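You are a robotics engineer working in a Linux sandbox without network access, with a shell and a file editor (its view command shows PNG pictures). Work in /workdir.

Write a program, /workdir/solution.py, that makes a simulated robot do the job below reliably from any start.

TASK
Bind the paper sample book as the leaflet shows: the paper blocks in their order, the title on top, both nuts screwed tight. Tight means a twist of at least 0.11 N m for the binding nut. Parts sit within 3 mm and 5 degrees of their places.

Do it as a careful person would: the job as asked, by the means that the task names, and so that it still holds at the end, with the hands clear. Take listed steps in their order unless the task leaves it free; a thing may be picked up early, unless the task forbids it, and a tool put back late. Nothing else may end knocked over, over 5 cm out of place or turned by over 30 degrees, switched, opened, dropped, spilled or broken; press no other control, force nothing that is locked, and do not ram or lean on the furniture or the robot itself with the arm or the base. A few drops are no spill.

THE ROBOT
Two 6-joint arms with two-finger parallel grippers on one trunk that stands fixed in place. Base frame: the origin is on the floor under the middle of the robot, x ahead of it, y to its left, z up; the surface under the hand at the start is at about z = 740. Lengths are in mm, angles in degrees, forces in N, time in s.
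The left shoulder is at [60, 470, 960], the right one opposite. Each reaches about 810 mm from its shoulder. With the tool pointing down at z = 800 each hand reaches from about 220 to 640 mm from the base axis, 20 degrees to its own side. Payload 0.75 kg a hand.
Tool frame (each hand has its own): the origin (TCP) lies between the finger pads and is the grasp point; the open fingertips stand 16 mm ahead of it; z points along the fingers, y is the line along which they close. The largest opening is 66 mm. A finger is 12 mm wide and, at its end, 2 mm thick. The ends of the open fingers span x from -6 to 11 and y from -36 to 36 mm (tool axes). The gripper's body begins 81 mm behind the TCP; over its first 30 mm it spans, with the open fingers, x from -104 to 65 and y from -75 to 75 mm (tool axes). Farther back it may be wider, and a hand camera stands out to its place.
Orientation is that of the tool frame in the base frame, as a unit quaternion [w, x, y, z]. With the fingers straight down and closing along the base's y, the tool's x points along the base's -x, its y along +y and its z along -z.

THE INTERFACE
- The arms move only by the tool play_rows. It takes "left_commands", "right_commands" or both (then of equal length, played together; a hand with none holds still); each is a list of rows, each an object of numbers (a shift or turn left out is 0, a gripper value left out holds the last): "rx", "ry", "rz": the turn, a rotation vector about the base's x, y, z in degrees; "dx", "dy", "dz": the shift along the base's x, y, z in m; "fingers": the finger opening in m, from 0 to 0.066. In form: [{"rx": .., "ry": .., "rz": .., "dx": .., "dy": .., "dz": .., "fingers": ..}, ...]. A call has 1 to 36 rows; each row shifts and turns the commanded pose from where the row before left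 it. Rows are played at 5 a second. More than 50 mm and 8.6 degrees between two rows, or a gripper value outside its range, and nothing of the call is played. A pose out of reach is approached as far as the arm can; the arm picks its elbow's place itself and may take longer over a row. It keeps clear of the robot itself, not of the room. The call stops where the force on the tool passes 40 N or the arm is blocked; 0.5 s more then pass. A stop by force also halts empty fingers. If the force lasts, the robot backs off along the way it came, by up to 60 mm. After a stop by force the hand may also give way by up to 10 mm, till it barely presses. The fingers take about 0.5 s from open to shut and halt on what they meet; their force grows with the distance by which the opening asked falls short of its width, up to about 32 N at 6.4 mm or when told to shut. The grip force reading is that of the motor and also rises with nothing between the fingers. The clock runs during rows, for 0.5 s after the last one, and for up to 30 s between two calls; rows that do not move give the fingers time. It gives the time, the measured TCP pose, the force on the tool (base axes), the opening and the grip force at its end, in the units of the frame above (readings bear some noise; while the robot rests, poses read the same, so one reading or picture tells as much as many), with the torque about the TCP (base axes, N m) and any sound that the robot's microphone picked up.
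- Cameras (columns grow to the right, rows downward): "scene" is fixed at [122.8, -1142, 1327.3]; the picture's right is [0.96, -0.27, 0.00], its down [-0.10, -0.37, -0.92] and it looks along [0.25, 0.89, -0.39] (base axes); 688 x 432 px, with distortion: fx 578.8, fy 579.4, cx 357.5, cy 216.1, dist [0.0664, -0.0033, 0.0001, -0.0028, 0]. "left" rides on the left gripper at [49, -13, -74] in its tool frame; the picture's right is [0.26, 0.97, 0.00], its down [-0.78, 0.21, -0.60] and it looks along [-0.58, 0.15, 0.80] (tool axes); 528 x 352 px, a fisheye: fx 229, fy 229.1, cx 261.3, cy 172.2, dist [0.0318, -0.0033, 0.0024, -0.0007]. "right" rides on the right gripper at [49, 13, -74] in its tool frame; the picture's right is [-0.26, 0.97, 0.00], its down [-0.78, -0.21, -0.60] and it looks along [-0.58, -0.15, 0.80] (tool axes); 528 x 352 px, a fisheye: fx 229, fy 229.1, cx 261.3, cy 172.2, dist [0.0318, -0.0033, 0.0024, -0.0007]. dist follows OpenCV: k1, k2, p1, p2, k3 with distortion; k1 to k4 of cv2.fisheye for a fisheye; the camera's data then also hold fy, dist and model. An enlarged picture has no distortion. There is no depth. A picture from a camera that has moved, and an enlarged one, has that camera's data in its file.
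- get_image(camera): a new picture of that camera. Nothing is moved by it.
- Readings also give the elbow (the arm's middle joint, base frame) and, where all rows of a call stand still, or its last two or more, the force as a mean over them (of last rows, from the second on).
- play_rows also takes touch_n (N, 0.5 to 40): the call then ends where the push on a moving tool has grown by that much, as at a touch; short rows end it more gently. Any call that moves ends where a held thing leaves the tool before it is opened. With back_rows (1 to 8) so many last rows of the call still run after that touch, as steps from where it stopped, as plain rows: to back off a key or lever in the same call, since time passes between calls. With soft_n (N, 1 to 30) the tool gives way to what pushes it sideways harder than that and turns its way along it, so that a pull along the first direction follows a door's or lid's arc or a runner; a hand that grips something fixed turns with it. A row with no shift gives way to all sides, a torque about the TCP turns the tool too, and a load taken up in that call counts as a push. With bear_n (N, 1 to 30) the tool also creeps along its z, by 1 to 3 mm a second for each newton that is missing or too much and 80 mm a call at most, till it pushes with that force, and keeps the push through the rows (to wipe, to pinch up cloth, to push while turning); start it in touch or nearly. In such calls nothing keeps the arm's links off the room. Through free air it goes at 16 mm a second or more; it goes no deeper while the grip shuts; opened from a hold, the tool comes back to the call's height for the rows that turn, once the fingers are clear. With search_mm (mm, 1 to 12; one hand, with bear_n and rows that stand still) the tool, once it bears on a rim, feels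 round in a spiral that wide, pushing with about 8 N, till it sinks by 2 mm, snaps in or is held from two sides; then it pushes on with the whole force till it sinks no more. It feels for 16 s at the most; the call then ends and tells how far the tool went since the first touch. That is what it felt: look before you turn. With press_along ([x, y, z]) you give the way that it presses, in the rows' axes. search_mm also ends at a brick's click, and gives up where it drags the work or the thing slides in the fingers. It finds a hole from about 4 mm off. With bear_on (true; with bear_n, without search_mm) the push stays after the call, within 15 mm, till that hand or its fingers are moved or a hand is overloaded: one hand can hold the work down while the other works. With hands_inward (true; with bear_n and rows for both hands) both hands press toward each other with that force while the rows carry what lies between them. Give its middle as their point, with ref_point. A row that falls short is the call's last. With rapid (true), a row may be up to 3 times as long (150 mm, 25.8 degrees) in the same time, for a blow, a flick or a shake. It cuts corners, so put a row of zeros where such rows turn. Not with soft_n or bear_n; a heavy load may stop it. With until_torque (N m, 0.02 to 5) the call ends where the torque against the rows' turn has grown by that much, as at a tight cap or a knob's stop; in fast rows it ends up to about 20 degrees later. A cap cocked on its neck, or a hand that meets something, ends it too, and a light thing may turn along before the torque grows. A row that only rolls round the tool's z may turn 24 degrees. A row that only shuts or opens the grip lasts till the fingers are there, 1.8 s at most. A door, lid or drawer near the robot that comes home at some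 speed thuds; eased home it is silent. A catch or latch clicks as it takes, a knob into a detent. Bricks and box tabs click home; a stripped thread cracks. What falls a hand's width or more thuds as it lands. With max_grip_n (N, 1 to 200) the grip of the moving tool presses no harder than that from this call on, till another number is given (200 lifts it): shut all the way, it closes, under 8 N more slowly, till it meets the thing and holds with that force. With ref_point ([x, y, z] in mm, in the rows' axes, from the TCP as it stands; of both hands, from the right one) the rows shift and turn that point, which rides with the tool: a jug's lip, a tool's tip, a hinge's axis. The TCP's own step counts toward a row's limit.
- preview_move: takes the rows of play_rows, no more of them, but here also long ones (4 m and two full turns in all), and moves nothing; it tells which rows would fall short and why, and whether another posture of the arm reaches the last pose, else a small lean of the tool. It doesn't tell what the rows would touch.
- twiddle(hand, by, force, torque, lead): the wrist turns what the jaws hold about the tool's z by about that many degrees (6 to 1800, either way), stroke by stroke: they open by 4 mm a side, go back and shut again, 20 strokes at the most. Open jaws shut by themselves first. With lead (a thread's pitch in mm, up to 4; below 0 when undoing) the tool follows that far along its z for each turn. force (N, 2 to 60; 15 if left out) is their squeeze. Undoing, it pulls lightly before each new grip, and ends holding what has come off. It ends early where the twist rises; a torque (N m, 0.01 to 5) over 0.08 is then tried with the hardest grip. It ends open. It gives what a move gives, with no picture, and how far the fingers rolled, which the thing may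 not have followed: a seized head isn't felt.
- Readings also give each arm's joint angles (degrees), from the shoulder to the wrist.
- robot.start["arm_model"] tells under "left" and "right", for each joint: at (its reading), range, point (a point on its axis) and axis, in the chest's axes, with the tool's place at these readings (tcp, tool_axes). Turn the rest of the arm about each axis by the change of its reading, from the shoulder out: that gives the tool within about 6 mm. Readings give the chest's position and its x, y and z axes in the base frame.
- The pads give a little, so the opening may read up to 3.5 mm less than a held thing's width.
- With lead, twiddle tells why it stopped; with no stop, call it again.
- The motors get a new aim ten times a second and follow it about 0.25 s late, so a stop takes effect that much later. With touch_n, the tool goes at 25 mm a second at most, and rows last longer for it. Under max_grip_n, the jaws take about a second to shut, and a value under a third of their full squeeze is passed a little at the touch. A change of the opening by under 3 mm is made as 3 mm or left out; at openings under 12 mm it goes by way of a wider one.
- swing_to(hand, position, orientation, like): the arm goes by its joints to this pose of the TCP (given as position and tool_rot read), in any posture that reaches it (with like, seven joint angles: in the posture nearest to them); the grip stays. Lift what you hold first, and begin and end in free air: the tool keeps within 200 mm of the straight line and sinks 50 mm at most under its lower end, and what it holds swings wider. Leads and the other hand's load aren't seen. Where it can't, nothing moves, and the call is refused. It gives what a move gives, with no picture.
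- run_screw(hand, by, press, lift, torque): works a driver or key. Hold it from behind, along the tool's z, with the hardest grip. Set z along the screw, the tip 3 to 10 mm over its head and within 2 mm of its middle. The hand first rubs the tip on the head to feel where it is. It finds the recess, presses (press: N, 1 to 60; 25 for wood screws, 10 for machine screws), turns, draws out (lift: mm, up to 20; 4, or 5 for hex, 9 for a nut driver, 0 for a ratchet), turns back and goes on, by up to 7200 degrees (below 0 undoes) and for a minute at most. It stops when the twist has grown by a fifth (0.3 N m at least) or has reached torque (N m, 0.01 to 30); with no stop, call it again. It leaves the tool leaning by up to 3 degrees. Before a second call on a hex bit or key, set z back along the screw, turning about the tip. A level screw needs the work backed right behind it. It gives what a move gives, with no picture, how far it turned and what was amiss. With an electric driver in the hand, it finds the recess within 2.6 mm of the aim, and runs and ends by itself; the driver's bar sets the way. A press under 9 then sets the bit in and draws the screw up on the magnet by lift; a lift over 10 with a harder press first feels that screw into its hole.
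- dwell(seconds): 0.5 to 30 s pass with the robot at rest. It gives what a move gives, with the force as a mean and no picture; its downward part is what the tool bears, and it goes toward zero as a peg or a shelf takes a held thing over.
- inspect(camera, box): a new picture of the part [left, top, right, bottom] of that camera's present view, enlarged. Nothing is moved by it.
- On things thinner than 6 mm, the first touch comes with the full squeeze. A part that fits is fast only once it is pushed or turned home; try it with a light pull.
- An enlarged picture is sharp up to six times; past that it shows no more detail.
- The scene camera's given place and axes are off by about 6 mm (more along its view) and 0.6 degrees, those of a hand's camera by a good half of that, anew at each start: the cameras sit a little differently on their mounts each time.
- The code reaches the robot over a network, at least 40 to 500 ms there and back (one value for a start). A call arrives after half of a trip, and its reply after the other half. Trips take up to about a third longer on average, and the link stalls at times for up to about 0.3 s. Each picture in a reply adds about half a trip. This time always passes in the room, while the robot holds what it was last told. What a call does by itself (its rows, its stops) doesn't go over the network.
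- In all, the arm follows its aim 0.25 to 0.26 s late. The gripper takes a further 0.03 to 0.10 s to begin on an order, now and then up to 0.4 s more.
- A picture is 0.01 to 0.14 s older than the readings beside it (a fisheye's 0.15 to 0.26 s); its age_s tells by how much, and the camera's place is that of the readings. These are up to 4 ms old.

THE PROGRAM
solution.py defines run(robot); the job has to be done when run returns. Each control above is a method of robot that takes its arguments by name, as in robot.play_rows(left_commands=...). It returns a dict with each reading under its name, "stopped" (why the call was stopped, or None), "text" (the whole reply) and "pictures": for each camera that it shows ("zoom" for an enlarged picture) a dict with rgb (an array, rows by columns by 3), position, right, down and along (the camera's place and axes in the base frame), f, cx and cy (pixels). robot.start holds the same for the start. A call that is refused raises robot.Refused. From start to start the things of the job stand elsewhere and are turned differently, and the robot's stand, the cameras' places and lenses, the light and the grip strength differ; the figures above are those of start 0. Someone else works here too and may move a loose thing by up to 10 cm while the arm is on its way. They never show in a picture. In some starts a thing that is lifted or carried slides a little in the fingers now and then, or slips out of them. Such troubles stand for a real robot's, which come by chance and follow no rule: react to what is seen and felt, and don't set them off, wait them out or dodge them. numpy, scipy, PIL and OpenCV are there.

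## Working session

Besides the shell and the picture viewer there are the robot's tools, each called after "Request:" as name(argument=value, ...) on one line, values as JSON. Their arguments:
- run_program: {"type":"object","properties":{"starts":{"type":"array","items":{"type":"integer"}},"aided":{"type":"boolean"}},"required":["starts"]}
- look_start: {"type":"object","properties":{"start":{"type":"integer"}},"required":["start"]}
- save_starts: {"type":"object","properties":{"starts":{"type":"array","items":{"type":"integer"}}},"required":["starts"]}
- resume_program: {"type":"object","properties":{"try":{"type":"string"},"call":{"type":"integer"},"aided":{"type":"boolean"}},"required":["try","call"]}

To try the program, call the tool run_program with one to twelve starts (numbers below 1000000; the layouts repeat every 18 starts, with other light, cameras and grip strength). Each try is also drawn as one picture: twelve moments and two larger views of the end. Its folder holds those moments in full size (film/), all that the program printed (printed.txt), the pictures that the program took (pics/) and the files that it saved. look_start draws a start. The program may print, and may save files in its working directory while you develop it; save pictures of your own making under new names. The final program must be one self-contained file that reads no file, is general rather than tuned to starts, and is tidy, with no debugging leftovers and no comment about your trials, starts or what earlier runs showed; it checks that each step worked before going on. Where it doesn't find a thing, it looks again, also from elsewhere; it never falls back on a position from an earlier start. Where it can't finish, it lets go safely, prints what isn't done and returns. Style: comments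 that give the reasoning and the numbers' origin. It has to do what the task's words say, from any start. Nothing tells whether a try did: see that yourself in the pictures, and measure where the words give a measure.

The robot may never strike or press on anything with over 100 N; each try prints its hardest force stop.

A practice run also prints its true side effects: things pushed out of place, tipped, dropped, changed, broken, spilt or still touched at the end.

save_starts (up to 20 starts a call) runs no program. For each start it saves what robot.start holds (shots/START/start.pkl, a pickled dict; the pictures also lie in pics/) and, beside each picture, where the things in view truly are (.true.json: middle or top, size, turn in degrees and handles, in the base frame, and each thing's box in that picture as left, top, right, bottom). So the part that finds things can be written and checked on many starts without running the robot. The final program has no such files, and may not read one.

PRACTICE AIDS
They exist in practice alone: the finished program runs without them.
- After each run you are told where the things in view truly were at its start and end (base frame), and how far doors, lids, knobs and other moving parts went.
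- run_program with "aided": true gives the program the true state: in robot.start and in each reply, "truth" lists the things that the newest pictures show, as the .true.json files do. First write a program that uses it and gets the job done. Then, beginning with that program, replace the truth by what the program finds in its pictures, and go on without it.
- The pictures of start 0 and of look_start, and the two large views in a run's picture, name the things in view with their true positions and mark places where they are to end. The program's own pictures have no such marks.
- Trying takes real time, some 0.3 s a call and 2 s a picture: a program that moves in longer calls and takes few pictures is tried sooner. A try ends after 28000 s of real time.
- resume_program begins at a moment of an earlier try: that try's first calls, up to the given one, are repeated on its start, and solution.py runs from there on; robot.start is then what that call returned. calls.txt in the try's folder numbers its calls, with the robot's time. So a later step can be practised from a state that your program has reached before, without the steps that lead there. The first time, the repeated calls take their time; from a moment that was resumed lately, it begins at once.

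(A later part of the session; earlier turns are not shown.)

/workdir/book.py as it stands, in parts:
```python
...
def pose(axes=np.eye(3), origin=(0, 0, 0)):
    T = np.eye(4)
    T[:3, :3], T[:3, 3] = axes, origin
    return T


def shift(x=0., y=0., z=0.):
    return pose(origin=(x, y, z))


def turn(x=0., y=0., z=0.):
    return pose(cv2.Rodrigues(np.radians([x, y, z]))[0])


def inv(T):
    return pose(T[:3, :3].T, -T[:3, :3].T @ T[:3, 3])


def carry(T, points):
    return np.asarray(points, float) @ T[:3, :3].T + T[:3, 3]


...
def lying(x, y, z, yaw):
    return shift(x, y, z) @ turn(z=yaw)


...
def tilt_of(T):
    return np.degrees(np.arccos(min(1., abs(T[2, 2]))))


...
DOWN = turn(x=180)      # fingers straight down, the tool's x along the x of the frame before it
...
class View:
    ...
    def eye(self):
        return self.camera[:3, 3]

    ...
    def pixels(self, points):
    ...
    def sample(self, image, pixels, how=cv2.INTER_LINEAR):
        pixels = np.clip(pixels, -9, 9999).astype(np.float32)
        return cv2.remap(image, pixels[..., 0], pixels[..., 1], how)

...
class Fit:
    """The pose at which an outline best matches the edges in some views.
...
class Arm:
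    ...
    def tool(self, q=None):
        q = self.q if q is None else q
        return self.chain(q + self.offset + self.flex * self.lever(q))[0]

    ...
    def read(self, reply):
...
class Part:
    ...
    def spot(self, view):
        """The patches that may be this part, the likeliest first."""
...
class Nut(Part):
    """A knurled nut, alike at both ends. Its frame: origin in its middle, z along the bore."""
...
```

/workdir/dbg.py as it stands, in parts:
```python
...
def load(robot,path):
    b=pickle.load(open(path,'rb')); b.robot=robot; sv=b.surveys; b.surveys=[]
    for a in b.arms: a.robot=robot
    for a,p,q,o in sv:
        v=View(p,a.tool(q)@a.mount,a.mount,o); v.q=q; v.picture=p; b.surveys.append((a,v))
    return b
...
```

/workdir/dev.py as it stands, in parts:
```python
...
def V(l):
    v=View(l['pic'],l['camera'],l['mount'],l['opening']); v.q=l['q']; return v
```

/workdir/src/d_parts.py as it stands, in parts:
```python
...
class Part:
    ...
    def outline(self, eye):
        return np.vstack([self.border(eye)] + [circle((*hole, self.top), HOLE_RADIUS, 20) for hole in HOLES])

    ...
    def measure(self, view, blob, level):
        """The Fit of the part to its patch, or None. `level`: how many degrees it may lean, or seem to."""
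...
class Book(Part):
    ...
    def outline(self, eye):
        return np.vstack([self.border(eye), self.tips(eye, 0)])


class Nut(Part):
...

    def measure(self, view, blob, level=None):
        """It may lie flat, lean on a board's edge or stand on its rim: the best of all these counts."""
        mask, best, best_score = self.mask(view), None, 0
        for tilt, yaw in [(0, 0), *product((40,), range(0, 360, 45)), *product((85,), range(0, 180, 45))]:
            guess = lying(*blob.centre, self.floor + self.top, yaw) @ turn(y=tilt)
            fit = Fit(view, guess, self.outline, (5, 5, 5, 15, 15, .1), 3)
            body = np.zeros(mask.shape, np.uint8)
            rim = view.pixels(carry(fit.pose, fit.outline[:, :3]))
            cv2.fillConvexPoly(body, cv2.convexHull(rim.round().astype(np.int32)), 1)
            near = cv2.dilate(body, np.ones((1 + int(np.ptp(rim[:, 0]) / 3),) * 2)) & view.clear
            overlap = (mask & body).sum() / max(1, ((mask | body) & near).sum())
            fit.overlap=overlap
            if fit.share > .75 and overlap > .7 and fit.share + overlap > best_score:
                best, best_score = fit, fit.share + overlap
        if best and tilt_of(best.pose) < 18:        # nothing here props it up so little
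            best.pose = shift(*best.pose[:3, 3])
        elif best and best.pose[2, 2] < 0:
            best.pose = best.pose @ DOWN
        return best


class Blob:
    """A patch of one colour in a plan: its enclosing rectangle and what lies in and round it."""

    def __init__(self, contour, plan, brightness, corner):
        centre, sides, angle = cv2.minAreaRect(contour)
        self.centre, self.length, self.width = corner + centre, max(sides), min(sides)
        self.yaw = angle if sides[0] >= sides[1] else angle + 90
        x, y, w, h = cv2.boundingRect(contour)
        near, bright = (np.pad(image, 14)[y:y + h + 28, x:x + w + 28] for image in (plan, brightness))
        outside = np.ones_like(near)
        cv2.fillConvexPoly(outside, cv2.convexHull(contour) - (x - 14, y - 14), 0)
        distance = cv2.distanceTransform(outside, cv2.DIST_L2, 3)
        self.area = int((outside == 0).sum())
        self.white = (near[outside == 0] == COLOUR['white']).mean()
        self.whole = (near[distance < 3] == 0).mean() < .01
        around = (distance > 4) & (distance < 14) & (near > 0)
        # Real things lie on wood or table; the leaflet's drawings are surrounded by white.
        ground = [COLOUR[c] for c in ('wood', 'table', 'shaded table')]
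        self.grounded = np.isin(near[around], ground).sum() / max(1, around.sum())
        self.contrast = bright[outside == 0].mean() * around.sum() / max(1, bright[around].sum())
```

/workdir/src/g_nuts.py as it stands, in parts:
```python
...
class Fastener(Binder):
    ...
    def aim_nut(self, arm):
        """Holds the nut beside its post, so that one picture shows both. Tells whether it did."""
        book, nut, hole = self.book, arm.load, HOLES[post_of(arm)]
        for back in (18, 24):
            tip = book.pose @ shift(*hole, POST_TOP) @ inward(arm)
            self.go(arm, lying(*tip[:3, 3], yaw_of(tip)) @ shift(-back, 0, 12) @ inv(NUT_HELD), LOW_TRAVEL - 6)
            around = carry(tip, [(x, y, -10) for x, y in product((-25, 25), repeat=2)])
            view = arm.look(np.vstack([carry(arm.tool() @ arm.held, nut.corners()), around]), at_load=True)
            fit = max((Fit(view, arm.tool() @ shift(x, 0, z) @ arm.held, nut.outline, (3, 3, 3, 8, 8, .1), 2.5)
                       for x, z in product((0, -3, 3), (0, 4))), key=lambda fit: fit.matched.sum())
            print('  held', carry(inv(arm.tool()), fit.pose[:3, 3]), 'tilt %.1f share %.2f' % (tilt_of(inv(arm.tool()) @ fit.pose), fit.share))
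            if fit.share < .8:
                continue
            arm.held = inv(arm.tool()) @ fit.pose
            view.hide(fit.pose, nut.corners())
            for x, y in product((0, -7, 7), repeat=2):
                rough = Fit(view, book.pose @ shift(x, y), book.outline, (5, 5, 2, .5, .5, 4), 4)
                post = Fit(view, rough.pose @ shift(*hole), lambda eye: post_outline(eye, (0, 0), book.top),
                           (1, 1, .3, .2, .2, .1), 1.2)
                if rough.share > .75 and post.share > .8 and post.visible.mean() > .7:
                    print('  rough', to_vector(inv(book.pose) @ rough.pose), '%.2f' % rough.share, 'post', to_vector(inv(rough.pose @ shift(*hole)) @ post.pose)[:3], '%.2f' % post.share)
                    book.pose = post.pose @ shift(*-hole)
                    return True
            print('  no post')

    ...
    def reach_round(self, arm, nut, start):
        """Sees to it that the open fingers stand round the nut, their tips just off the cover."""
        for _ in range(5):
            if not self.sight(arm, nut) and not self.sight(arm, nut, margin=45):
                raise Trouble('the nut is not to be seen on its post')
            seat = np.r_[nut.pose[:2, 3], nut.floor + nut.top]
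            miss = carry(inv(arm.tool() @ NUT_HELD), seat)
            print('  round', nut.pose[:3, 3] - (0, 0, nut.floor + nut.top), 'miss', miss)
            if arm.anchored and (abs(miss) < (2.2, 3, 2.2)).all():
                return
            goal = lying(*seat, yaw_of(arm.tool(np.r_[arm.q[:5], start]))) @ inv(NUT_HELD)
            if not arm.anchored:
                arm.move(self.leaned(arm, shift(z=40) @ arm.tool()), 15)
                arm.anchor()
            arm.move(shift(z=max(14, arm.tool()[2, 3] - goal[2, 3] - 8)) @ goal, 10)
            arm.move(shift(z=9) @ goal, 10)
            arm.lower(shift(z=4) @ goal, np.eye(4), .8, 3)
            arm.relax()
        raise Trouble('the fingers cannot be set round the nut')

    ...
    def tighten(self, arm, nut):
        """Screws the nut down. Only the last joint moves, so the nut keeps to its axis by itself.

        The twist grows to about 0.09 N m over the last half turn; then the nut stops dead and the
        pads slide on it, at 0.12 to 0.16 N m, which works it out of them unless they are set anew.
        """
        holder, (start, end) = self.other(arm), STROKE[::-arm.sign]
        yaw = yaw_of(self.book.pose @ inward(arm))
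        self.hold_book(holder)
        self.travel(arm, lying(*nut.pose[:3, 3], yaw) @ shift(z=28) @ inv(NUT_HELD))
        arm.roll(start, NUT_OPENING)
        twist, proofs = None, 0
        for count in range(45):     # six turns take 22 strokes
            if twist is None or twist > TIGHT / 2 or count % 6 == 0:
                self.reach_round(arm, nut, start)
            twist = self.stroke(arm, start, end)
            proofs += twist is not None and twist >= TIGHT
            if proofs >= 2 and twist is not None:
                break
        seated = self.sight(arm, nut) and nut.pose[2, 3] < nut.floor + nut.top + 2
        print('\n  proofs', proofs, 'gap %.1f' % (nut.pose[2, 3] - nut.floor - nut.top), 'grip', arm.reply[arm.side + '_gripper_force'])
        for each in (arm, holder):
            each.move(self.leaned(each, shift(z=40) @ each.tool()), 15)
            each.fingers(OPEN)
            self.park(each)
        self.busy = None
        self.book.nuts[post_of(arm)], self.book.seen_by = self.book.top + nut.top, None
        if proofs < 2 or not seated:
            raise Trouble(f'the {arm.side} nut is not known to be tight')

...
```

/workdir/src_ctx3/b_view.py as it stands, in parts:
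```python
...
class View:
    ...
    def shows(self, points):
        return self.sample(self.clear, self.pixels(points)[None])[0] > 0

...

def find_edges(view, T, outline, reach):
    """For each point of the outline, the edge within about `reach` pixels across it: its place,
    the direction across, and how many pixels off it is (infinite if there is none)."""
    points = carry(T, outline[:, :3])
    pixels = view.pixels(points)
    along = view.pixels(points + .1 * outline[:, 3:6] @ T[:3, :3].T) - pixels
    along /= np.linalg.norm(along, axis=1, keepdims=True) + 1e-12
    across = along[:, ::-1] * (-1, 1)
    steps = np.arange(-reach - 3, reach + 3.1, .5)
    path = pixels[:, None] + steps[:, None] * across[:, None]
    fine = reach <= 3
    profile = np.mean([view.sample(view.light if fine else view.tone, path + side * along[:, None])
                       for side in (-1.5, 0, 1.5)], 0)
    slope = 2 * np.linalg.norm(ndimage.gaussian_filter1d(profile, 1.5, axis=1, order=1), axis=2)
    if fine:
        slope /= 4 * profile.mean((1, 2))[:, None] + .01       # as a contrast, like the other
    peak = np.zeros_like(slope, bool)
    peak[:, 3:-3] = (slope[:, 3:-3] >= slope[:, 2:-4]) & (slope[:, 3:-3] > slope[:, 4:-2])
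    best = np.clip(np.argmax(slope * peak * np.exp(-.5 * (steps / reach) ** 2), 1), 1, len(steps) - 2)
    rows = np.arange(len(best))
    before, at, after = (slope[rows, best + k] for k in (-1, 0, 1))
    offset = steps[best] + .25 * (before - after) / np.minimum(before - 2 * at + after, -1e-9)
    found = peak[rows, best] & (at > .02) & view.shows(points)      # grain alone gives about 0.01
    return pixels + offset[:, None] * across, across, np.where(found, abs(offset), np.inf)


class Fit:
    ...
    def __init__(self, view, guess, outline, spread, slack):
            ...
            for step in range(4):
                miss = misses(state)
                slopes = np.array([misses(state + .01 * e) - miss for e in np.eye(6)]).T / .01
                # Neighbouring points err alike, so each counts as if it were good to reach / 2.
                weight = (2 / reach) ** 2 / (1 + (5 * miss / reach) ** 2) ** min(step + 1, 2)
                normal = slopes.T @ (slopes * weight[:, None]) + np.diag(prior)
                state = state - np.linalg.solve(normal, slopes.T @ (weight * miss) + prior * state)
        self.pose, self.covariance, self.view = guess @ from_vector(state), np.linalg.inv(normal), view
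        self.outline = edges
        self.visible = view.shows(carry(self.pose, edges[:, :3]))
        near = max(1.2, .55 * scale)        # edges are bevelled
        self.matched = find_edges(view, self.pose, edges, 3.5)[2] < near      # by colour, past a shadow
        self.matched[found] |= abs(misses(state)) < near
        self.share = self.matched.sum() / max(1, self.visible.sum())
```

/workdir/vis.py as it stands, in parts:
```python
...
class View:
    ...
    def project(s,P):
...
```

View /workdir/view/a.png

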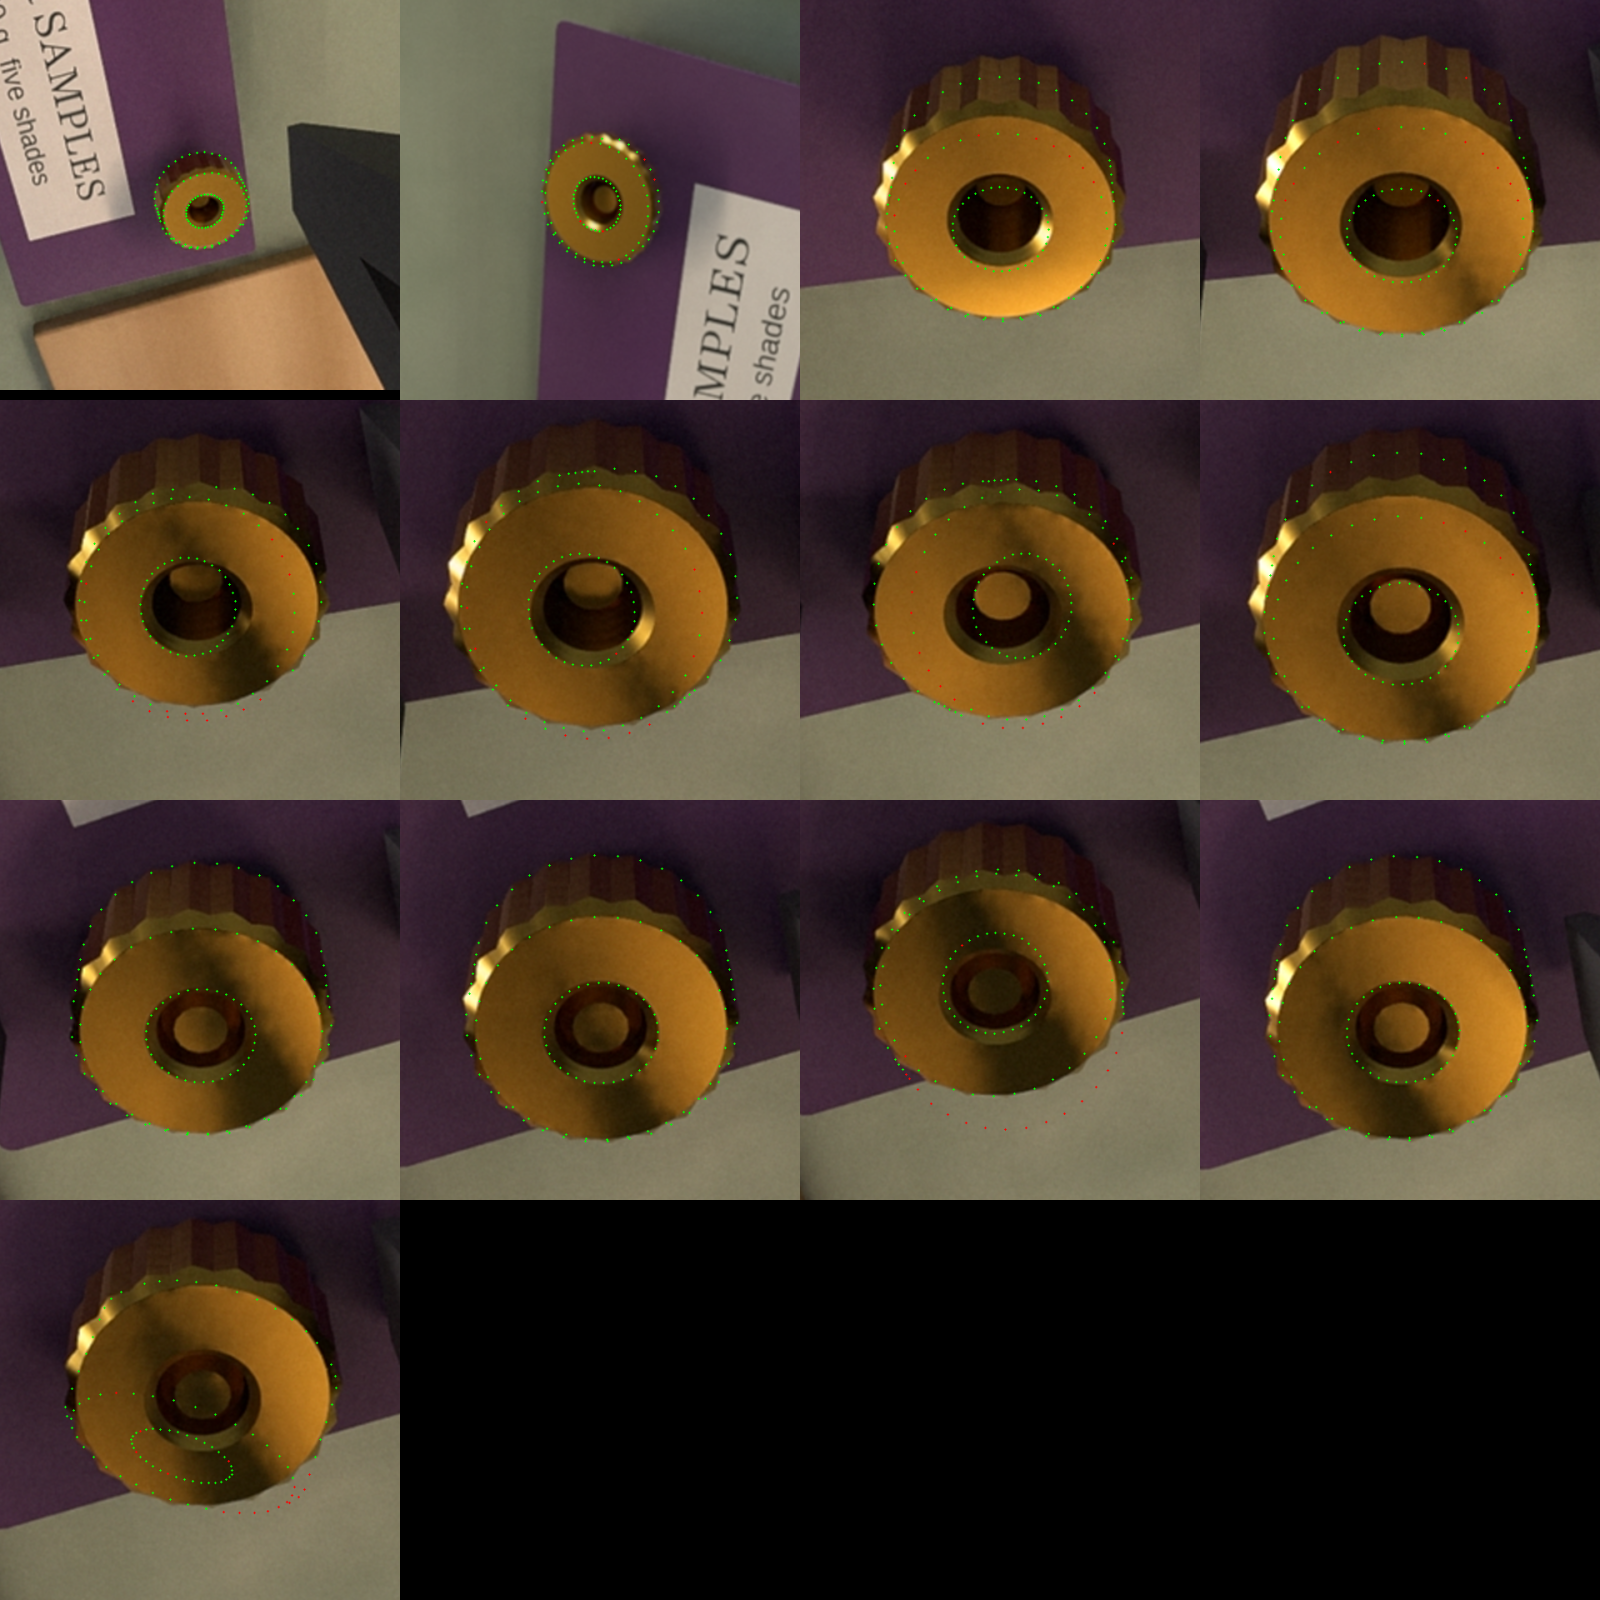

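```bash
cd /workdir; cat > d21.py <<'E'
import pickle,glob,os
for f in sorted(glob.glob('runs/*/log.pkl')):
    if f<'runs/024': continue
    L=pickle.load(open(f,'rb'))['log']
    print(f,len(L),sum(l['pic'].get('model')!='fisheye' for l in L),set(l['tag'] for l in L),os.path.getsize(f)//1000000)
E
timeout 200 python d21.py; du -sh runs; df -h . | tail -1
```

```text
runs/024_start1/log.pkl 16 8 {'nut'} 11
runs/025_start1/log.pkl 8 5 {'nut', 'over'} 5
runs/026_start1/log.pkl 10 8 {'nut', 'over'} 7
runs/027_start1/log.pkl 9 9 {'over'} 7
runs/028_start1/log.pkl 8 8 {'over'} 6
runs/029_start1/log.pkl 20 1 {'x'} 11
runs/030_start1/log.pkl 26 23 {'over', 'x'} 20
runs/031_start1/log.pkl 11 11 {'over'} 9
runs/032_start1/log.pkl 1 1 {'over'} 0
runs/033_start1/log.pkl 18 18 {'over'} 15
runs/034_start1/log.pkl 18 18 {'over'} 15
runs/035_start1/log.pkl 2 1 {'nut0'} 1
runs/036_start1/log.pkl 20 18 {'nut0'} 16
1.5G	runs
/dev/vda        252G  3.0G   79G   4% /
```

```bash
cd /workdir; cat > d22.py <<'E'
from dev import *
def energy(f,w=.5):
    v=f.view; o=f.outline; P=carry(f.pose,o[:,:3]); px=v.pixels(P)
    al=v.pixels(P+.1*o[:,3:6]@f.pose[:3,:3].T)-px; al/=np.linalg.norm(al,axis=1,keepdims=True)+1e-12; ac=al[:,::-1]*(-1,1)
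    sc=v.focal[0]/np.linalg.norm(P.mean(0)-v.eye)
    sm=cv2.GaussianBlur(np.log(v.rgb.astype(np.float32)+12),(0,0),max(.7,.15*sc))
    d=max(1.5,w*sc)
    a,b=(v.sample(sm,(px+s*d*ac)[None])[0] for s in(-1,1))
    e=np.linalg.norm(a-b,axis=1)[f.visible]
    return np.minimum(e/.35,1).mean()
n=Nut()
for run,fl,sl in (('024_start1',748,slice(0,99)),('025_start1',748,slice(0,4)),('036_start1',748,slice(0,6)),('036_start1',786,slice(7,99))):
  n.floor=fl; n.on_book=fl>750
  for l in pickle.load(open('runs/'+run+'/log.pkl','rb'))['log'][sl]:
    if l['pic'].get('model')=='fisheye': continue
    v=V(l); bs=n.spot(v)
    if not bs: continue
    blob=bs[0]; R=[]
    mask=n.mask(v)
    for tilt, yaw,lift in [(0,0,0),(0,0,5),(0,0,10), *product((40,), range(0, 360, 45),(0,)), *product((85,), range(0, 180, 45),(0,))]:
        c=np.r_[blob.centre,n.floor+5]; c=c+(v.eye-c)*lift/(v.eye[2]-c[2])-(0,0,min(lift,5))
        f=Fit(v,lying(*c,yaw)@turn(y=tilt),n.outline,(5,5,5,15,15,.1) if tilt else (5,5,5,2,2,.1),3)
        R.append((energy(f),f.share,tilt_of(f.pose),f.pose[2,3],tilt,lift))
    R.sort(reverse=True)
    print(run,' | '.join('%.2f %.2f t%2.0f z%.0f (%d,%d)'%r for r in R[:7]))
E
OMP_NUM_THREADS=1 timeout 500 python d22.py
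```

```text
024_start1 0.98 0.98 t 0 z753 (0,10) | 0.98 0.98 t 0 z753 (0,5) | 0.98 0.98 t 0 z753 (0,0) | 0.81 0.77 t39 z753 (40,0) | 0.73 0.69 t23 z752 (40,0) | 0.66 0.64 t35 z754 (40,0) | 0.63 0.67 t40 z752 (40,0)
024_start1 0.98 0.99 t 0 z753 (0,10) | 0.98 0.99 t 0 z753 (0,5) | 0.98 0.98 t 0 z753 (0,0) | 0.82 0.73 t44 z753 (40,0) | 0.76 0.71 t41 z752 (40,0) | 0.63 0.58 t35 z752 (40,0) | 0.58 0.59 t43 z751 (40,0)
024_start1 0.99 1.00 t 0 z753 (0,0) | 0.99 1.00 t 0 z753 (0,10) | 0.99 1.00 t 0 z753 (0,5) | 0.83 0.80 t40 z753 (40,0) | 0.79 0.76 t28 z753 (40,0) | 0.63 0.64 t32 z752 (40,0) | 0.63 0.64 t40 z752 (40,0)
024_start1 0.98 0.97 t 0 z753 (0,0) | 0.98 0.97 t 0 z753 (0,5) | 0.98 0.98 t 0 z753 (0,10) | 0.81 0.79 t41 z754 (40,0) | 0.79 0.74 t18 z751 (40,0) | 0.70 0.61 t40 z753 (40,0) | 0.66 0.63 t36 z753 (40,0)
024_start1 0.99 1.00 t89 z754 (85,0) | 0.63 0.61 t41 z752 (40,0) | 0.62 0.58 t43 z753 (40,0) | 0.62 0.60 t43 z752 (40,0) | 0.60 0.56 t 0 z756 (0,10) | 0.60 0.61 t39 z753 (40,0) | 0.59 0.65 t88 z751 (85,0)
024_start1 1.00 1.00 t90 z752 (85,0) | 0.66 0.69 t45 z753 (40,0) | 0.63 0.68 t38 z752 (40,0) | 0.62 0.64 t43 z752 (40,0) | 0.61 0.60 t43 z751 (40,0) | 0.60 0.61 t42 z750 (40,0) | 0.59 0.59 t84 z752 (85,0)
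024_start1 0.97 0.98 t90 z752 (85,0) | 0.65 0.67 t44 z751 (40,0) | 0.62 0.62 t42 z749 (40,0) | 0.62 0.61 t40 z752 (40,0) | 0.58 0.58 t39 z754 (40,0) | 0.56 0.56 t42 z752 (40,0) | 0.56 0.52 t83 z751 (85,0)
024_start1 0.99 1.00 t88 z754 (85,0) | 0.68 0.73 t45 z751 (40,0) | 0.65 0.65 t44 z751 (40,0) | 0.62 0.64 t41 z751 (40,0) | 0.61 0.60 t42 z751 (40,0) | 0.60 0.64 t45 z753 (40,0) | 0.60 0.65 t36 z753 (40,0)
025_start1 0.98 0.97 t 0 z752 (0,5) | 0.98 0.98 t 0 z752 (0,0) | 0.98 0.98 t 0 z753 (0,10) | 0.82 0.79 t47 z754 (40,0) | 0.82 0.80 t43 z753 (40,0) | 0.66 0.66 t35 z753 (40,0) | 0.60 0.64 t38 z753 (40,0)
025_start1 1.00 1.00 t 0 z753 (0,0) | 1.00 1.00 t 0 z753 (0,5) | 1.00 1.00 t 0 z753 (0,10) | 0.74 0.79 t29 z752 (40,0) | 0.72 0.82 t31 z752 (40,0) | 0.66 0.72 t38 z753 (40,0) | 0.65 0.76 t41 z752 (40,0)
036_start1 0.96 0.94 t 0 z753 (0,0) | 0.96 0.94 t 0 z753 (0,5) | 0.96 0.96 t 0 z753 (0,10) | 0.81 0.78 t45 z754 (40,0) | 0.80 0.76 t42 z753 (40,0) | 0.68 0.63 t34 z755 (40,0) | 0.49 0.53 t44 z753 (40,0)
036_start1 1.00 1.00 t 0 z752 (0,0) | 1.00 1.00 t 0 z753 (0,5) | 1.00 1.00 t 0 z753 (0,10) | 0.73 0.80 t35 z753 (40,0) | 0.72 0.77 t29 z753 (40,0) | 0.69 0.79 t43 z752 (40,0) | 0.69 0.67 t89 z753 (85,0)
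036_start1 0.96 1.00 t 0 z754 (0,10) | 0.96 1.00 t 0 z752 (0,0) | 0.96 1.00 t 0 z752 (0,5) | 0.90 0.93 t19 z753 (40,0) | 0.88 0.88 t22 z754 (40,0) | 0.80 0.85 t31 z753 (40,0) | 0.60 0.69 t47 z751 (40,0)
036_start1 0.99 1.00 t 0 z753 (0,0) | 0.99 1.00 t 1 z753 (0,5) | 0.99 1.00 t 1 z753 (0,10) | 0.87 0.92 t13 z751 (40,0) | 0.73 0.85 t24 z752 (40,0) | 0.72 0.80 t37 z752 (40,0) | 0.71 0.84 t27 z752 (40,0)
036_start1 1.00 1.00 t 0 z796 (0,0) | 1.00 1.00 t 0 z796 (0,5) | 1.00 1.00 t 0 z797 (0,10) | 0.95 0.78 t30 z790 (40,0) | 0.92 0.81 t13 z790 (40,0) | 0.86 0.69 t22 z790 (40,0) | 0.73 0.60 t78 z793 (85,0)
036_start1 0.96 0.98 t 1 z799 (0,10) | 0.88 0.71 t 0 z792 (0,5) | 0.85 0.71 t 0 z790 (0,0) | 0.78 0.70 t32 z794 (40,0) | 0.75 0.67 t30 z790 (40,0) | 0.73 0.63 t33 z788 (40,0) | 0.72 0.67 t39 z790 (40,0)
036_start1 1.00 1.00 t 0 z796 (0,5) | 1.00 1.00 t 0 z796 (0,10) | 0.84 0.87 t27 z788 (40,0) | 0.82 0.84 t34 z788 (40,0) | 0.81 0.81 t47 z791 (40,0) | 0.68 0.70 t38 z791 (40,0) | 0.66 0.75 t 0 z789 (0,0)
036_start1 1.00 1.00 t 0 z796 (0,5) | 1.00 1.00 t 0 z796 (0,10) | 0.83 0.86 t29 z787 (40,0) | 0.81 0.82 t47 z792 (40,0) | 0.79 0.87 t 0 z790 (0,0) | 0.79 0.80 t34 z789 (40,0) | 0.62 0.67 t37 z791 (40,0)
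036_start1 0.98 1.00 t 1 z795 (0,10) | 0.98 1.00 t 1 z795 (0,5) | 0.81 0.86 t30 z786 (40,0) | 0.72 0.74 t54 z792 (40,0) | 0.67 0.73 t39 z788 (40,0) | 0.67 0.83 t83 z788 (85,0) | 0.65 0.85 t85 z789 (85,0)
036_start1 0.97 1.00 t 1 z794 (0,5) | 0.97 1.00 t 1 z795 (0,10) | 0.87 0.88 t27 z787 (40,0) | 0.81 0.79 t37 z789 (40,0) | 0.74 0.90 t 0 z788 (0,0) | 0.73 0.83 t39 z788 (40,0) | 0.68 0.86 t33 z790 (40,0)
036_start1 0.98 1.00 t 0 z793 (0,5) | 0.98 1.00 t 0 z793 (0,10) | 0.90 0.97 t 1 z790 (0,0) | 0.81 0.87 t34 z785 (40,0) | 0.79 0.81 t44 z790 (40,0) | 0.75 0.86 t29 z788 (40,0) | 0.72 0.84 t85 z789 (85,0)
036_start1 0.99 1.00 t 0 z793 (0,5) | 0.99 1.00 t 0 z793 (0,10) | 0.87 0.88 t25 z785 (40,0) | 0.81 0.93 t 1 z787 (0,0) | 0.79 0.78 t52 z791 (40,0) | 0.75 0.85 t40 z784 (40,0) | 0.69 0.82 t36 z790 (40,0)
036_start1 0.98 1.00 t 1 z791 (0,0) | 0.98 1.00 t 1 z791 (0,5) | 0.98 1.00 t 1 z792 (0,10) | 0.80 0.85 t49 z789 (40,0) | 0.67 0.84 t82 z789 (85,0) | 0.64 0.74 t47 z791 (40,0) | 0.64 0.75 t90 z789 (85,0)
036_start1 0.99 1.00 t 1 z791 (0,5) | 0.99 1.00 t 1 z791 (0,0) | 0.99 1.00 t 1 z791 (0,10) | 0.82 0.81 t53 z790 (40,0) | 0.75 0.78 t34 z787 (40,0) | 0.70 0.84 t42 z786 (40,0) | 0.66 0.88 t88 z788 (85,0)
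036_start1 0.99 1.00 t 1 z791 (0,10) | 0.99 0.99 t 0 z791 (0,5) | 0.81 0.85 t50 z788 (40,0) | 0.65 0.81 t90 z789 (85,0) | 0.65 0.81 t42 z789 (40,0) | 0.64 0.77 t85 z788 (85,0) | 0.62 0.69 t51 z788 (40,0)
036_start1 0.98 1.00 t 1 z792 (0,10) | 0.97 1.00 t 1 z791 (0,5) | 0.97 1.00 t 1 z790 (0,0) | 0.76 0.82 t40 z788 (40,0) | 0.75 0.81 t44 z789 (40,0) | 0.69 0.83 t37 z789 (40,0) | 0.68 0.83 t36 z788 (40,0)
036_start1 0.99 1.00 t 0 z791 (0,5) | 0.99 1.00 t 0 z792 (0,10) | 0.76 0.76 t51 z791 (40,0) | 0.64 0.84 t36 z788 (40,0) | 0.61 0.78 t40 z789 (40,0) | 0.61 0.78 t39 z790 (40,0) | 0.61 0.67 t40 z790 (40,0)
```

```bash
cd /workdir; python - <<'E'
import re
s=open('src/d_parts.py').read()
a=s.index("    def measure(self, view, blob, level=None):\n        \"\"\"It may lie flat")
b=s.index("class Blob:")
s=s[:a]+'''    def measure(self, view, blob, level=None):
        """It may lie flat, lean on a board's edge or stand on its rim: the clearest match counts."""
        middle = np.r_[blob.centre, self.floor + self.top]
        sight = (view.eye - middle) / (view.eye - middle)[2]
        # Its side mirrors the ground, so the patch may be just its face, on a post too.
        guesses = [(shift(*middle + lift * sight - (0, 0, min(lift, 5))), 2) for lift in (0, 5, 10)]
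        if level is None:
            guesses += [(lying(*middle, yaw) @ turn(y=tilt), 15)
                        for tilt, yaw in (*product((40,), range(0, 360, 45)), *product((85,), range(0, 180, 20)))]
        fits = [Fit(view, guess, self.outline, (5, 5, 5, lean, lean, .1), 3) for guess, lean in guesses]
        best = max(fits, key=lambda fit: fit.share + fit.clarity)
        if best.share < .88 or best.clarity < .88 or best.visible.mean() < .6:      # true matches give over 0.94
            return None
        if tilt_of(best.pose) < 18:        # nothing here props it up so little
            best.pose = shift(*best.pose[:3, 3])
        elif best.pose[2, 2] < 0:
            best.pose = best.pose @ DOWN
        return best


'''+s[b:]
open('src/d_parts.py','w').write(s)

s=open('src/b_view.py').read()
s=s.replace('''def find_edges(view, T, outline, reach):
    """For each point of the outline, the edge within about `reach` pixels across it: its place,
    the direction across, and how many pixels off it is (infinite if there is none)."""
    points = carry(T, outline[:, :3])
    pixels = view.pixels(points)
    along = view.pixels(points + .1 * outline[:, 3:6] @ T[:3, :3].T) - pixels
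    along /= np.linalg.norm(along, axis=1, keepdims=True) + 1e-12
    across = along[:, ::-1] * (-1, 1)
''','''def project(view, T, outline):
    """Where the outline's points show, and the directions along and across it there."""
    pixels = view.pixels(carry(T, outline[:, :3]))
    along = view.pixels(carry(T, outline[:, :3] + .1 * outline[:, 3:6])) - pixels
    along /= np.linalg.norm(along, axis=1, keepdims=True) + 1e-12
    return pixels, along, along[:, ::-1] * (-1, 1)


def find_edges(view, T, outline, reach):
    """For each point of the outline, the edge within about `reach` pixels across it: its place,
    the direction across, and how many pixels off it is (infinite if there is none)."""
    pixels, along, across = project(view, T, outline)
''')
s=s.replace("& view.shows(points)      # grain","& view.shows(carry(T, outline[:, :3]))      # grain")
s=s.replace('''        self.outline = edges
''','''        self.outline, self.scale = edges, scale
''')
s=s.replace('''        self.share = self.matched.sum() / max(1, self.visible.sum())
''','''        self.share = self.matched.sum() / max(1, self.visible.sum())

    @cached_property
    def clarity(self):
        """From 0 to 1: how much the two sides of the outline differ. Unlike the share, it is not
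        fooled by the grain of a dark close-up."""
        pixels, along, across = project(self.view, self.pose, self.outline)
        step = max(1.5, .5 * self.scale) * across
        around = np.array([a * along + b * across for a, b in product((-1, 0, 1), repeat=2)]) * max(.8, .18 * self.scale)
        one, other = (np.log(self.view.sample(self.view.rgb, pixels + side + around).mean(0) + 12) for side in (-step, step))
        return (np.minimum(np.linalg.norm(one - other, axis=1) / .35, 1) * self.visible).sum() / max(1, self.visible.sum())
''')
open('src/b_view.py','w').write(s)

s=open('src/g_nuts.py').read()
s=s.replace("if not self.sight(arm, nut) and not self.sight(arm, nut, margin=45):","if not self.sight(arm, nut, 0) and not self.sight(arm, nut, 0, 45):")
s=s.replace("seated = self.sight(arm, nut) and","seated = self.sight(arm, nut, 0) and")
s=s.replace("for x, z in product((0, -3, 3), (0, 4))), key=lambda fit: fit.matched.sum())","for x, z in product((0, -3, 3), (0, 4))), key=lambda fit: fit.share + fit.clarity)")
s=s.replace("'tilt %.1f share %.2f' % (tilt_of(inv(arm.tool()) @ fit.pose), fit.share))\n            if fit.share < .8:","'tilt %.1f share %.2f %.2f' % (tilt_of(inv(arm.tool()) @ fit.pose), fit.share, fit.clarity))\n            if fit.share < .8:")
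open('src/g_nuts.py','w').write(s)
E
python build.py
cat > d22.py <<'E'
from dev import *
n=Nut()
for run,fl,sl in (('024_start1',748,slice(0,99)),('025_start1',748,slice(0,4)),('036_start1',748,slice(0,6)),('036_start1',786,slice(7,99))):
  n.floor=fl; n.on_book=fl>750
  for l in pickle.load(open('runs/'+run+'/log.pkl','rb'))['log'][sl]:
    if l['pic'].get('model')=='fisheye': continue
    v=V(l); bs=n.spot(v)
    if not bs: continue
    t=time.time(); f=n.measure(v,bs[0])
    print(run,f and (f.pose[:3,3],round(tilt_of(f.pose)),'%.2f %.2f'%(f.share,f.clarity)),'%.1fs'%(time.time()-t))
E
OMP_NUM_THREADS=1 timeout 500 python d22.py
```

```text
024_start1 (array([ 599.09, -112.37,  752.55]), 0, '0.98 0.98') 0.3s
024_start1 (array([ 598.58, -112.58,  752.96]), 0, '0.99 0.97') 0.4s
024_start1 (array([ 598.83, -113.27,  752.77]), 0, '1.00 0.99') 0.4s
024_start1 (array([ 598.72, -112.7 ,  753.26]), 0, '0.98 0.98') 0.3s
024_start1 (array([472.16, 227.11, 753.99]), 89, '1.00 0.99') 0.3s
024_start1 (array([472.14, 226.81, 753.69]), 88, '1.00 0.98') 0.3s
024_start1 (array([472.27, 226.24, 751.63]), 90, '0.98 0.97') 0.3s
024_start1 (array([471.96, 226.67, 753.99]), 88, '1.00 0.99') 0.4s
025_start1 (array([ 599.59, -112.54,  752.76]), 0, '0.98 0.97') 0.3s
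025_start1 (array([ 598.52, -112.74,  752.91]), 0, '1.00 1.00') 0.4s
036_start1 (array([ 599.5 , -112.51,  752.9 ]), 0, '0.96 0.97') 0.3s
036_start1 (array([ 599.08, -112.59,  752.37]), 0, '1.00 1.00') 0.4s
036_start1 (array([ 437.98, -234.  ,  753.91]), 0, '1.00 0.96') 0.4s
036_start1 (array([ 437.42, -233.52,  753.  ]), 0, '1.00 0.99') 0.4s
036_start1 (array([378.9 , -44.81, 795.81]), 0, '1.00 1.00') 0.5s
036_start1 (array([391.96, -38.38, 799.28]), 0, '0.98 0.96') 0.4s
036_start1 (array([382.79, -49.88, 795.86]), 0, '1.00 1.00') 0.4s
036_start1 (array([383.13, -50.54, 795.92]), 0, '1.00 1.00') 0.4s
036_start1 (array([390.26, -52.45, 794.8 ]), 0, '1.00 0.98') 0.4s
036_start1 (array([391.09, -52.58, 794.44]), 0, '1.00 0.97') 0.4s
036_start1 (array([398.49, -53.45, 793.1 ]), 0, '1.00 0.98') 0.4s
036_start1 (array([398.36, -53.52, 792.88]), 0, '1.00 1.00') 0.5s
036_start1 (array([405.52, -56.79, 791.43]), 0, '1.00 0.98') 0.4s
036_start1 (array([405.4 , -56.57, 791.47]), 0, '1.00 0.99') 0.4s
036_start1 (array([405.64, -56.84, 791.48]), 0, '1.00 0.99') 0.3s
036_start1 (array([405.5 , -56.67, 791.56]), 0, '1.00 0.98') 0.4s
036_start1 (array([405.85, -56.79, 791.17]), 0, '1.00 0.99') 0.4s
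```

Request:
resume_program(try="023_start1", call=400)

```text
start 1: the program ran to its end; ended at 1290 s after 437 calls; force stops 0; side effects: none; picture: runs/037_start1/film.png
truly, at the start (base frame, mm): back cover middle [487.0, 40.0, 768.0], turned -125.0 degrees; blue paper block middle [482.0, -239.0, 760.0], turned -90.0 degrees; green paper block middle [401.0, 361.0, 760.0], turned -92.0 degrees; yellow paper block middle [591.0, 355.0, 760.0], turned -95.0 degrees; pink paper block middle [387.0, -240.0, 760.0], turned -90.0 degrees; white paper block middle [496.0, 358.0, 760.0], turned -92.0 degrees; front cover middle [577.0, -238.0, 757.0], turned -92.0 degrees; binding nut middle [463.0, 214.0, 750.0], turned 179.0 degrees; binding nut middle [594.0, -119.0, 753.0], turned 71.0 degrees; cover board middle [472.0, -229.0, 748.0], turned -89.0 degrees; paper board middle [485.0, 348.0, 748.0], turned -92.0 degrees
truly, at the end (base frame, mm): back cover middle [366.0, -6.0, 768.0], turned -94.0 degrees; blue paper block middle [366.0, -6.0, 747.0], turned -94.0 degrees; green paper block middle [366.0, -6.0, 755.0], turned -94.0 degrees; yellow paper block middle [366.0, -6.0, 763.0], turned -94.0 degrees; pink paper block middle [367.0, -6.0, 771.0], turned -94.0 degrees; white paper block middle [366.0, -6.0, 779.0], turned -94.0 degrees; front cover middle [367.0, -6.0, 784.0], turned -94.0 degrees; binding nut middle [387.0, 32.0, 791.0], turned 130.0 degrees; binding nut middle [381.0, -48.0, 791.0], turned 143.0 degrees; paper board middle [485.0, 348.0, 748.0], turned -92.0 degrees; cover board middle [473.0, -231.0, 748.0], turned -89.0 degrees
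ugh [-0.07  1.26  0.08  0.03 -0.03 -0.38] 0.90 post [-0.08 -0.41  0.03] 1.00
  nut depth 3.7 7/2.8 7/1.2 7/1.4 6/0.4 6/0.6 5/0.7 5/0.6 5/0.6 5/0.5 5/0.5 5/1.0 4/0.9 3/0.9 4/0.3 2/0.6 2/0.6 2/0.4 1/0.6 1/0.5 -0/0.4 -1/0.1 -4/0.4 -4/0.2 push 6.2
  on book [39.56 18.81 56.85] 1.00
  hold [-1.94  3.45 -3.07] [-3.1, 2.8, 13.0]
  round [381.15 -47.69   5.36] miss [ -3.53   2.16 -29.41]
  round [381.22 -47.89   5.76] miss [-0.2  -0.25 -0.79]
  0.010/1  0.050/1  0.050/1  0.030/1  0.000/1  0.020/1  round [379.99 -49.02   3.97] miss [-1.8   1.13  0.37]
  0.010/1  0.010/1  0.020/1  0.015/8  0.022/8  0.020/1  round [380.5  -48.66   1.88] miss [-1.2   0.48  0.29]
  0.021/8  0.050/1  0.030/1  -0.010/1  0.050/1  0.020/1  round [381.09 -48.16   0.52] miss [-1.07 -0.23  0.28]
  0.030/1  0.020/1  0.050/1  0.064/8  round [381.29 -48.49  -0.27] miss [-0.87 -0.4   0.38]
  0.098/8  round [380.49 -48.87  -0.77] miss [ 0.44 -0.16  0.51]
  0.133/8  round [379.38 -48.83  -0.64] miss [ 1.01 -0.09  0.18]
  0.125/8
  proofs 2 gap -0.7 grip 0.0
nut done call 611
  nut [473.13 224.97 753.41] [-0.    1.    0.02] moved [ 0.8  -2.97  2.46]
  nut miss [-0.04 -0.14  1.13  0.08  0.07  0.17] lean 30
  lay tilt 26 lean 35
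  nut [457.66 369.74 752.36] [0. 0. 1.] moved [-0.3  -1.42  1.16]
  nut miss [-0.08 -0.29 -0.3   0.05  0.48 -0.2 ] lean 0
  held [ 1.86  0.01 10.86] tilt 2.3 share 1.01 0.97
  rough [ 0.24 -0.93  0.65 -0.31  0.04 -0.06] 1.00 post [-0.01  0.07  0.03] 1.00
  nut depth 4.8 6/2.3 6/0.8 6/1.1 6/0.6 4/0.5 4/0.5 3/0.1 0/0.7 -1/0.6 -4/0.6 -4/0.6 -5/0.5 -5/0.6 -5/0.4 -5/0.7 push 10.9
  on book [-39.85  18.72  56.19] 0.92
  hold [-3.26 -4.39 -2.91] [-5.1, -5.8, 14.6]
  round [400.86  43.23   5.17] miss [ -4.15   4.7  -30.61]
  round [400.84  43.71   5.46] miss [0.49 1.23 0.9 ]
  0.050/1  0.050/1  0.090/8  round [401.95  43.15   5.03] miss [ 3.18 -5.92  1.27]
  round [402.02  43.66   4.76] miss [ 1.8   1.3  -1.09]
  0.030/1  0.040/1  0.050/1  round [398.67  45.03   4.1 ] miss [-1.19 -0.38  0.59]
  0.010/1  -0.020/1  0.030/1  0.000/1  0.030/1  0.020/1  round [399.49  44.99   2.19] miss [-1.17  0.31 -1.7 ]
  0.050/1  0.030/1  0.029/8  0.000/1  0.040/1  0.000/1  round [401.8   44.03   0.59] miss [-0.73  1.18 -2.4 ]
  round [402.12  44.04   0.98] miss [ 1.    1.25 -0.89]
  -0.020/1  0.020/1  0.010/1  0.050/8  0.075/8  round [401.76  44.38  -0.94] miss [-0.18  0.07 -1.34]
  0.171/8  round [401.71  44.81  -1.23] miss [-0.39 -0.16 -1.08]
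  0.179/8
  proofs 2 gap -1.4 grip 0.1
nut done call 837
```

View /workdir/runs/037_start1/film.png

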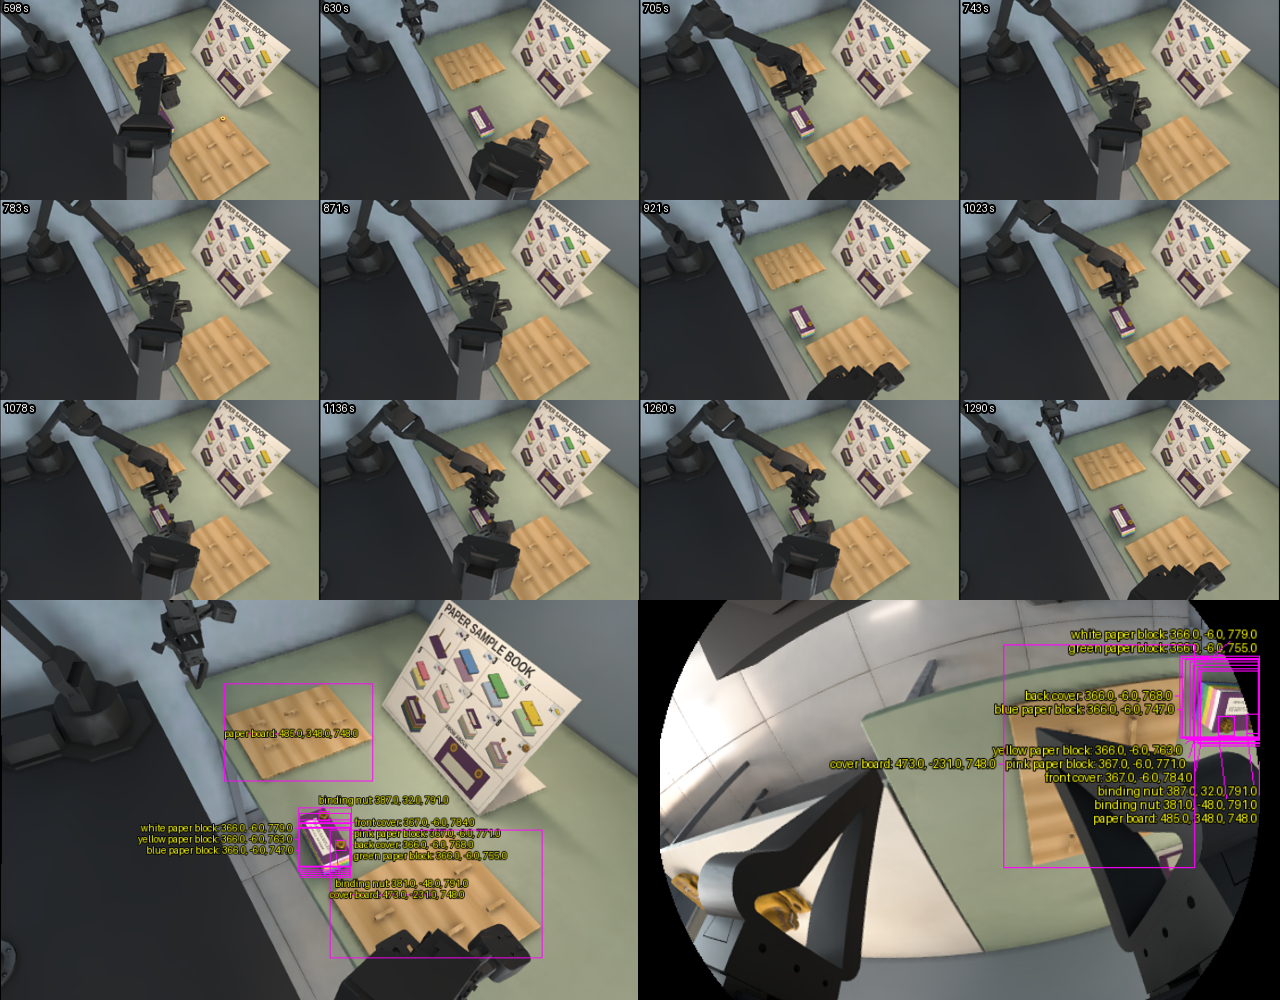

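```bash
cd /workdir; head -12 runs/037_start1/printed.txt | cut -c1-200; ls runs/037_start1; tail -5 runs/037_start1/calls.txt | cut -c1-300
```

```text
  nut [ 598.69 -112.7   752.74] [0. 0. 1.] moved [-0.98 -0.3   0.02]
  nut miss [-0.13 -0.96  0.18 -0.06 -0.1  -0.04] lean 20
  lay tilt 0 lean 20
  nut [ 438.2  -232.99  752.53] [0. 0. 1.] moved [-0.45 -0.07  0.6 ]
  nut miss [-0.74 -0.06 -1.36 -0.15  0.41 -0.19] lean 0
  held [ 1.49 -0.03 15.09] tilt 0.5 share 1.00 0.99
  rough [-0.07  1.26  0.08  0.03 -0.03 -0.38] 0.90 post [-0.08 -0.41  0.03] 1.00
  nut depth 3.7 7/2.8 7/1.2 7/1.4 6/0.4 6/0.6 5/0.7 5/0.6 5/0.6 5/0.5 5/0.5 5/1.0 4/0.9 3/0.9 4/0.3 2/0.6 2/0.6 2/0.4 1/0.6 1/0.5 -0/0.4 -1/0.1 -4/0.4 -4/0.2 push 6.2
  on book [39.56 18.81 56.85] 1.00
  hold [-1.94  3.45 -3.07] [-3.1, 2.8, 13.0]
  round [381.15 -47.69   5.36] miss [ -3.53   2.16 -29.41]
  round [381.22 -47.89   5.76] miss [-0.2  -0.25 -0.79]
calls.txt
film
film.png
log.pkl
nut0.pkl
nut1.pkl
pics
printed.txt
solution.py
833 1279.2 s play_rows
834 1281.4 s play_rows
835 1282.8 s play_rows
836 1284.0 s play_rows
837 1289.6 s play_rows
```

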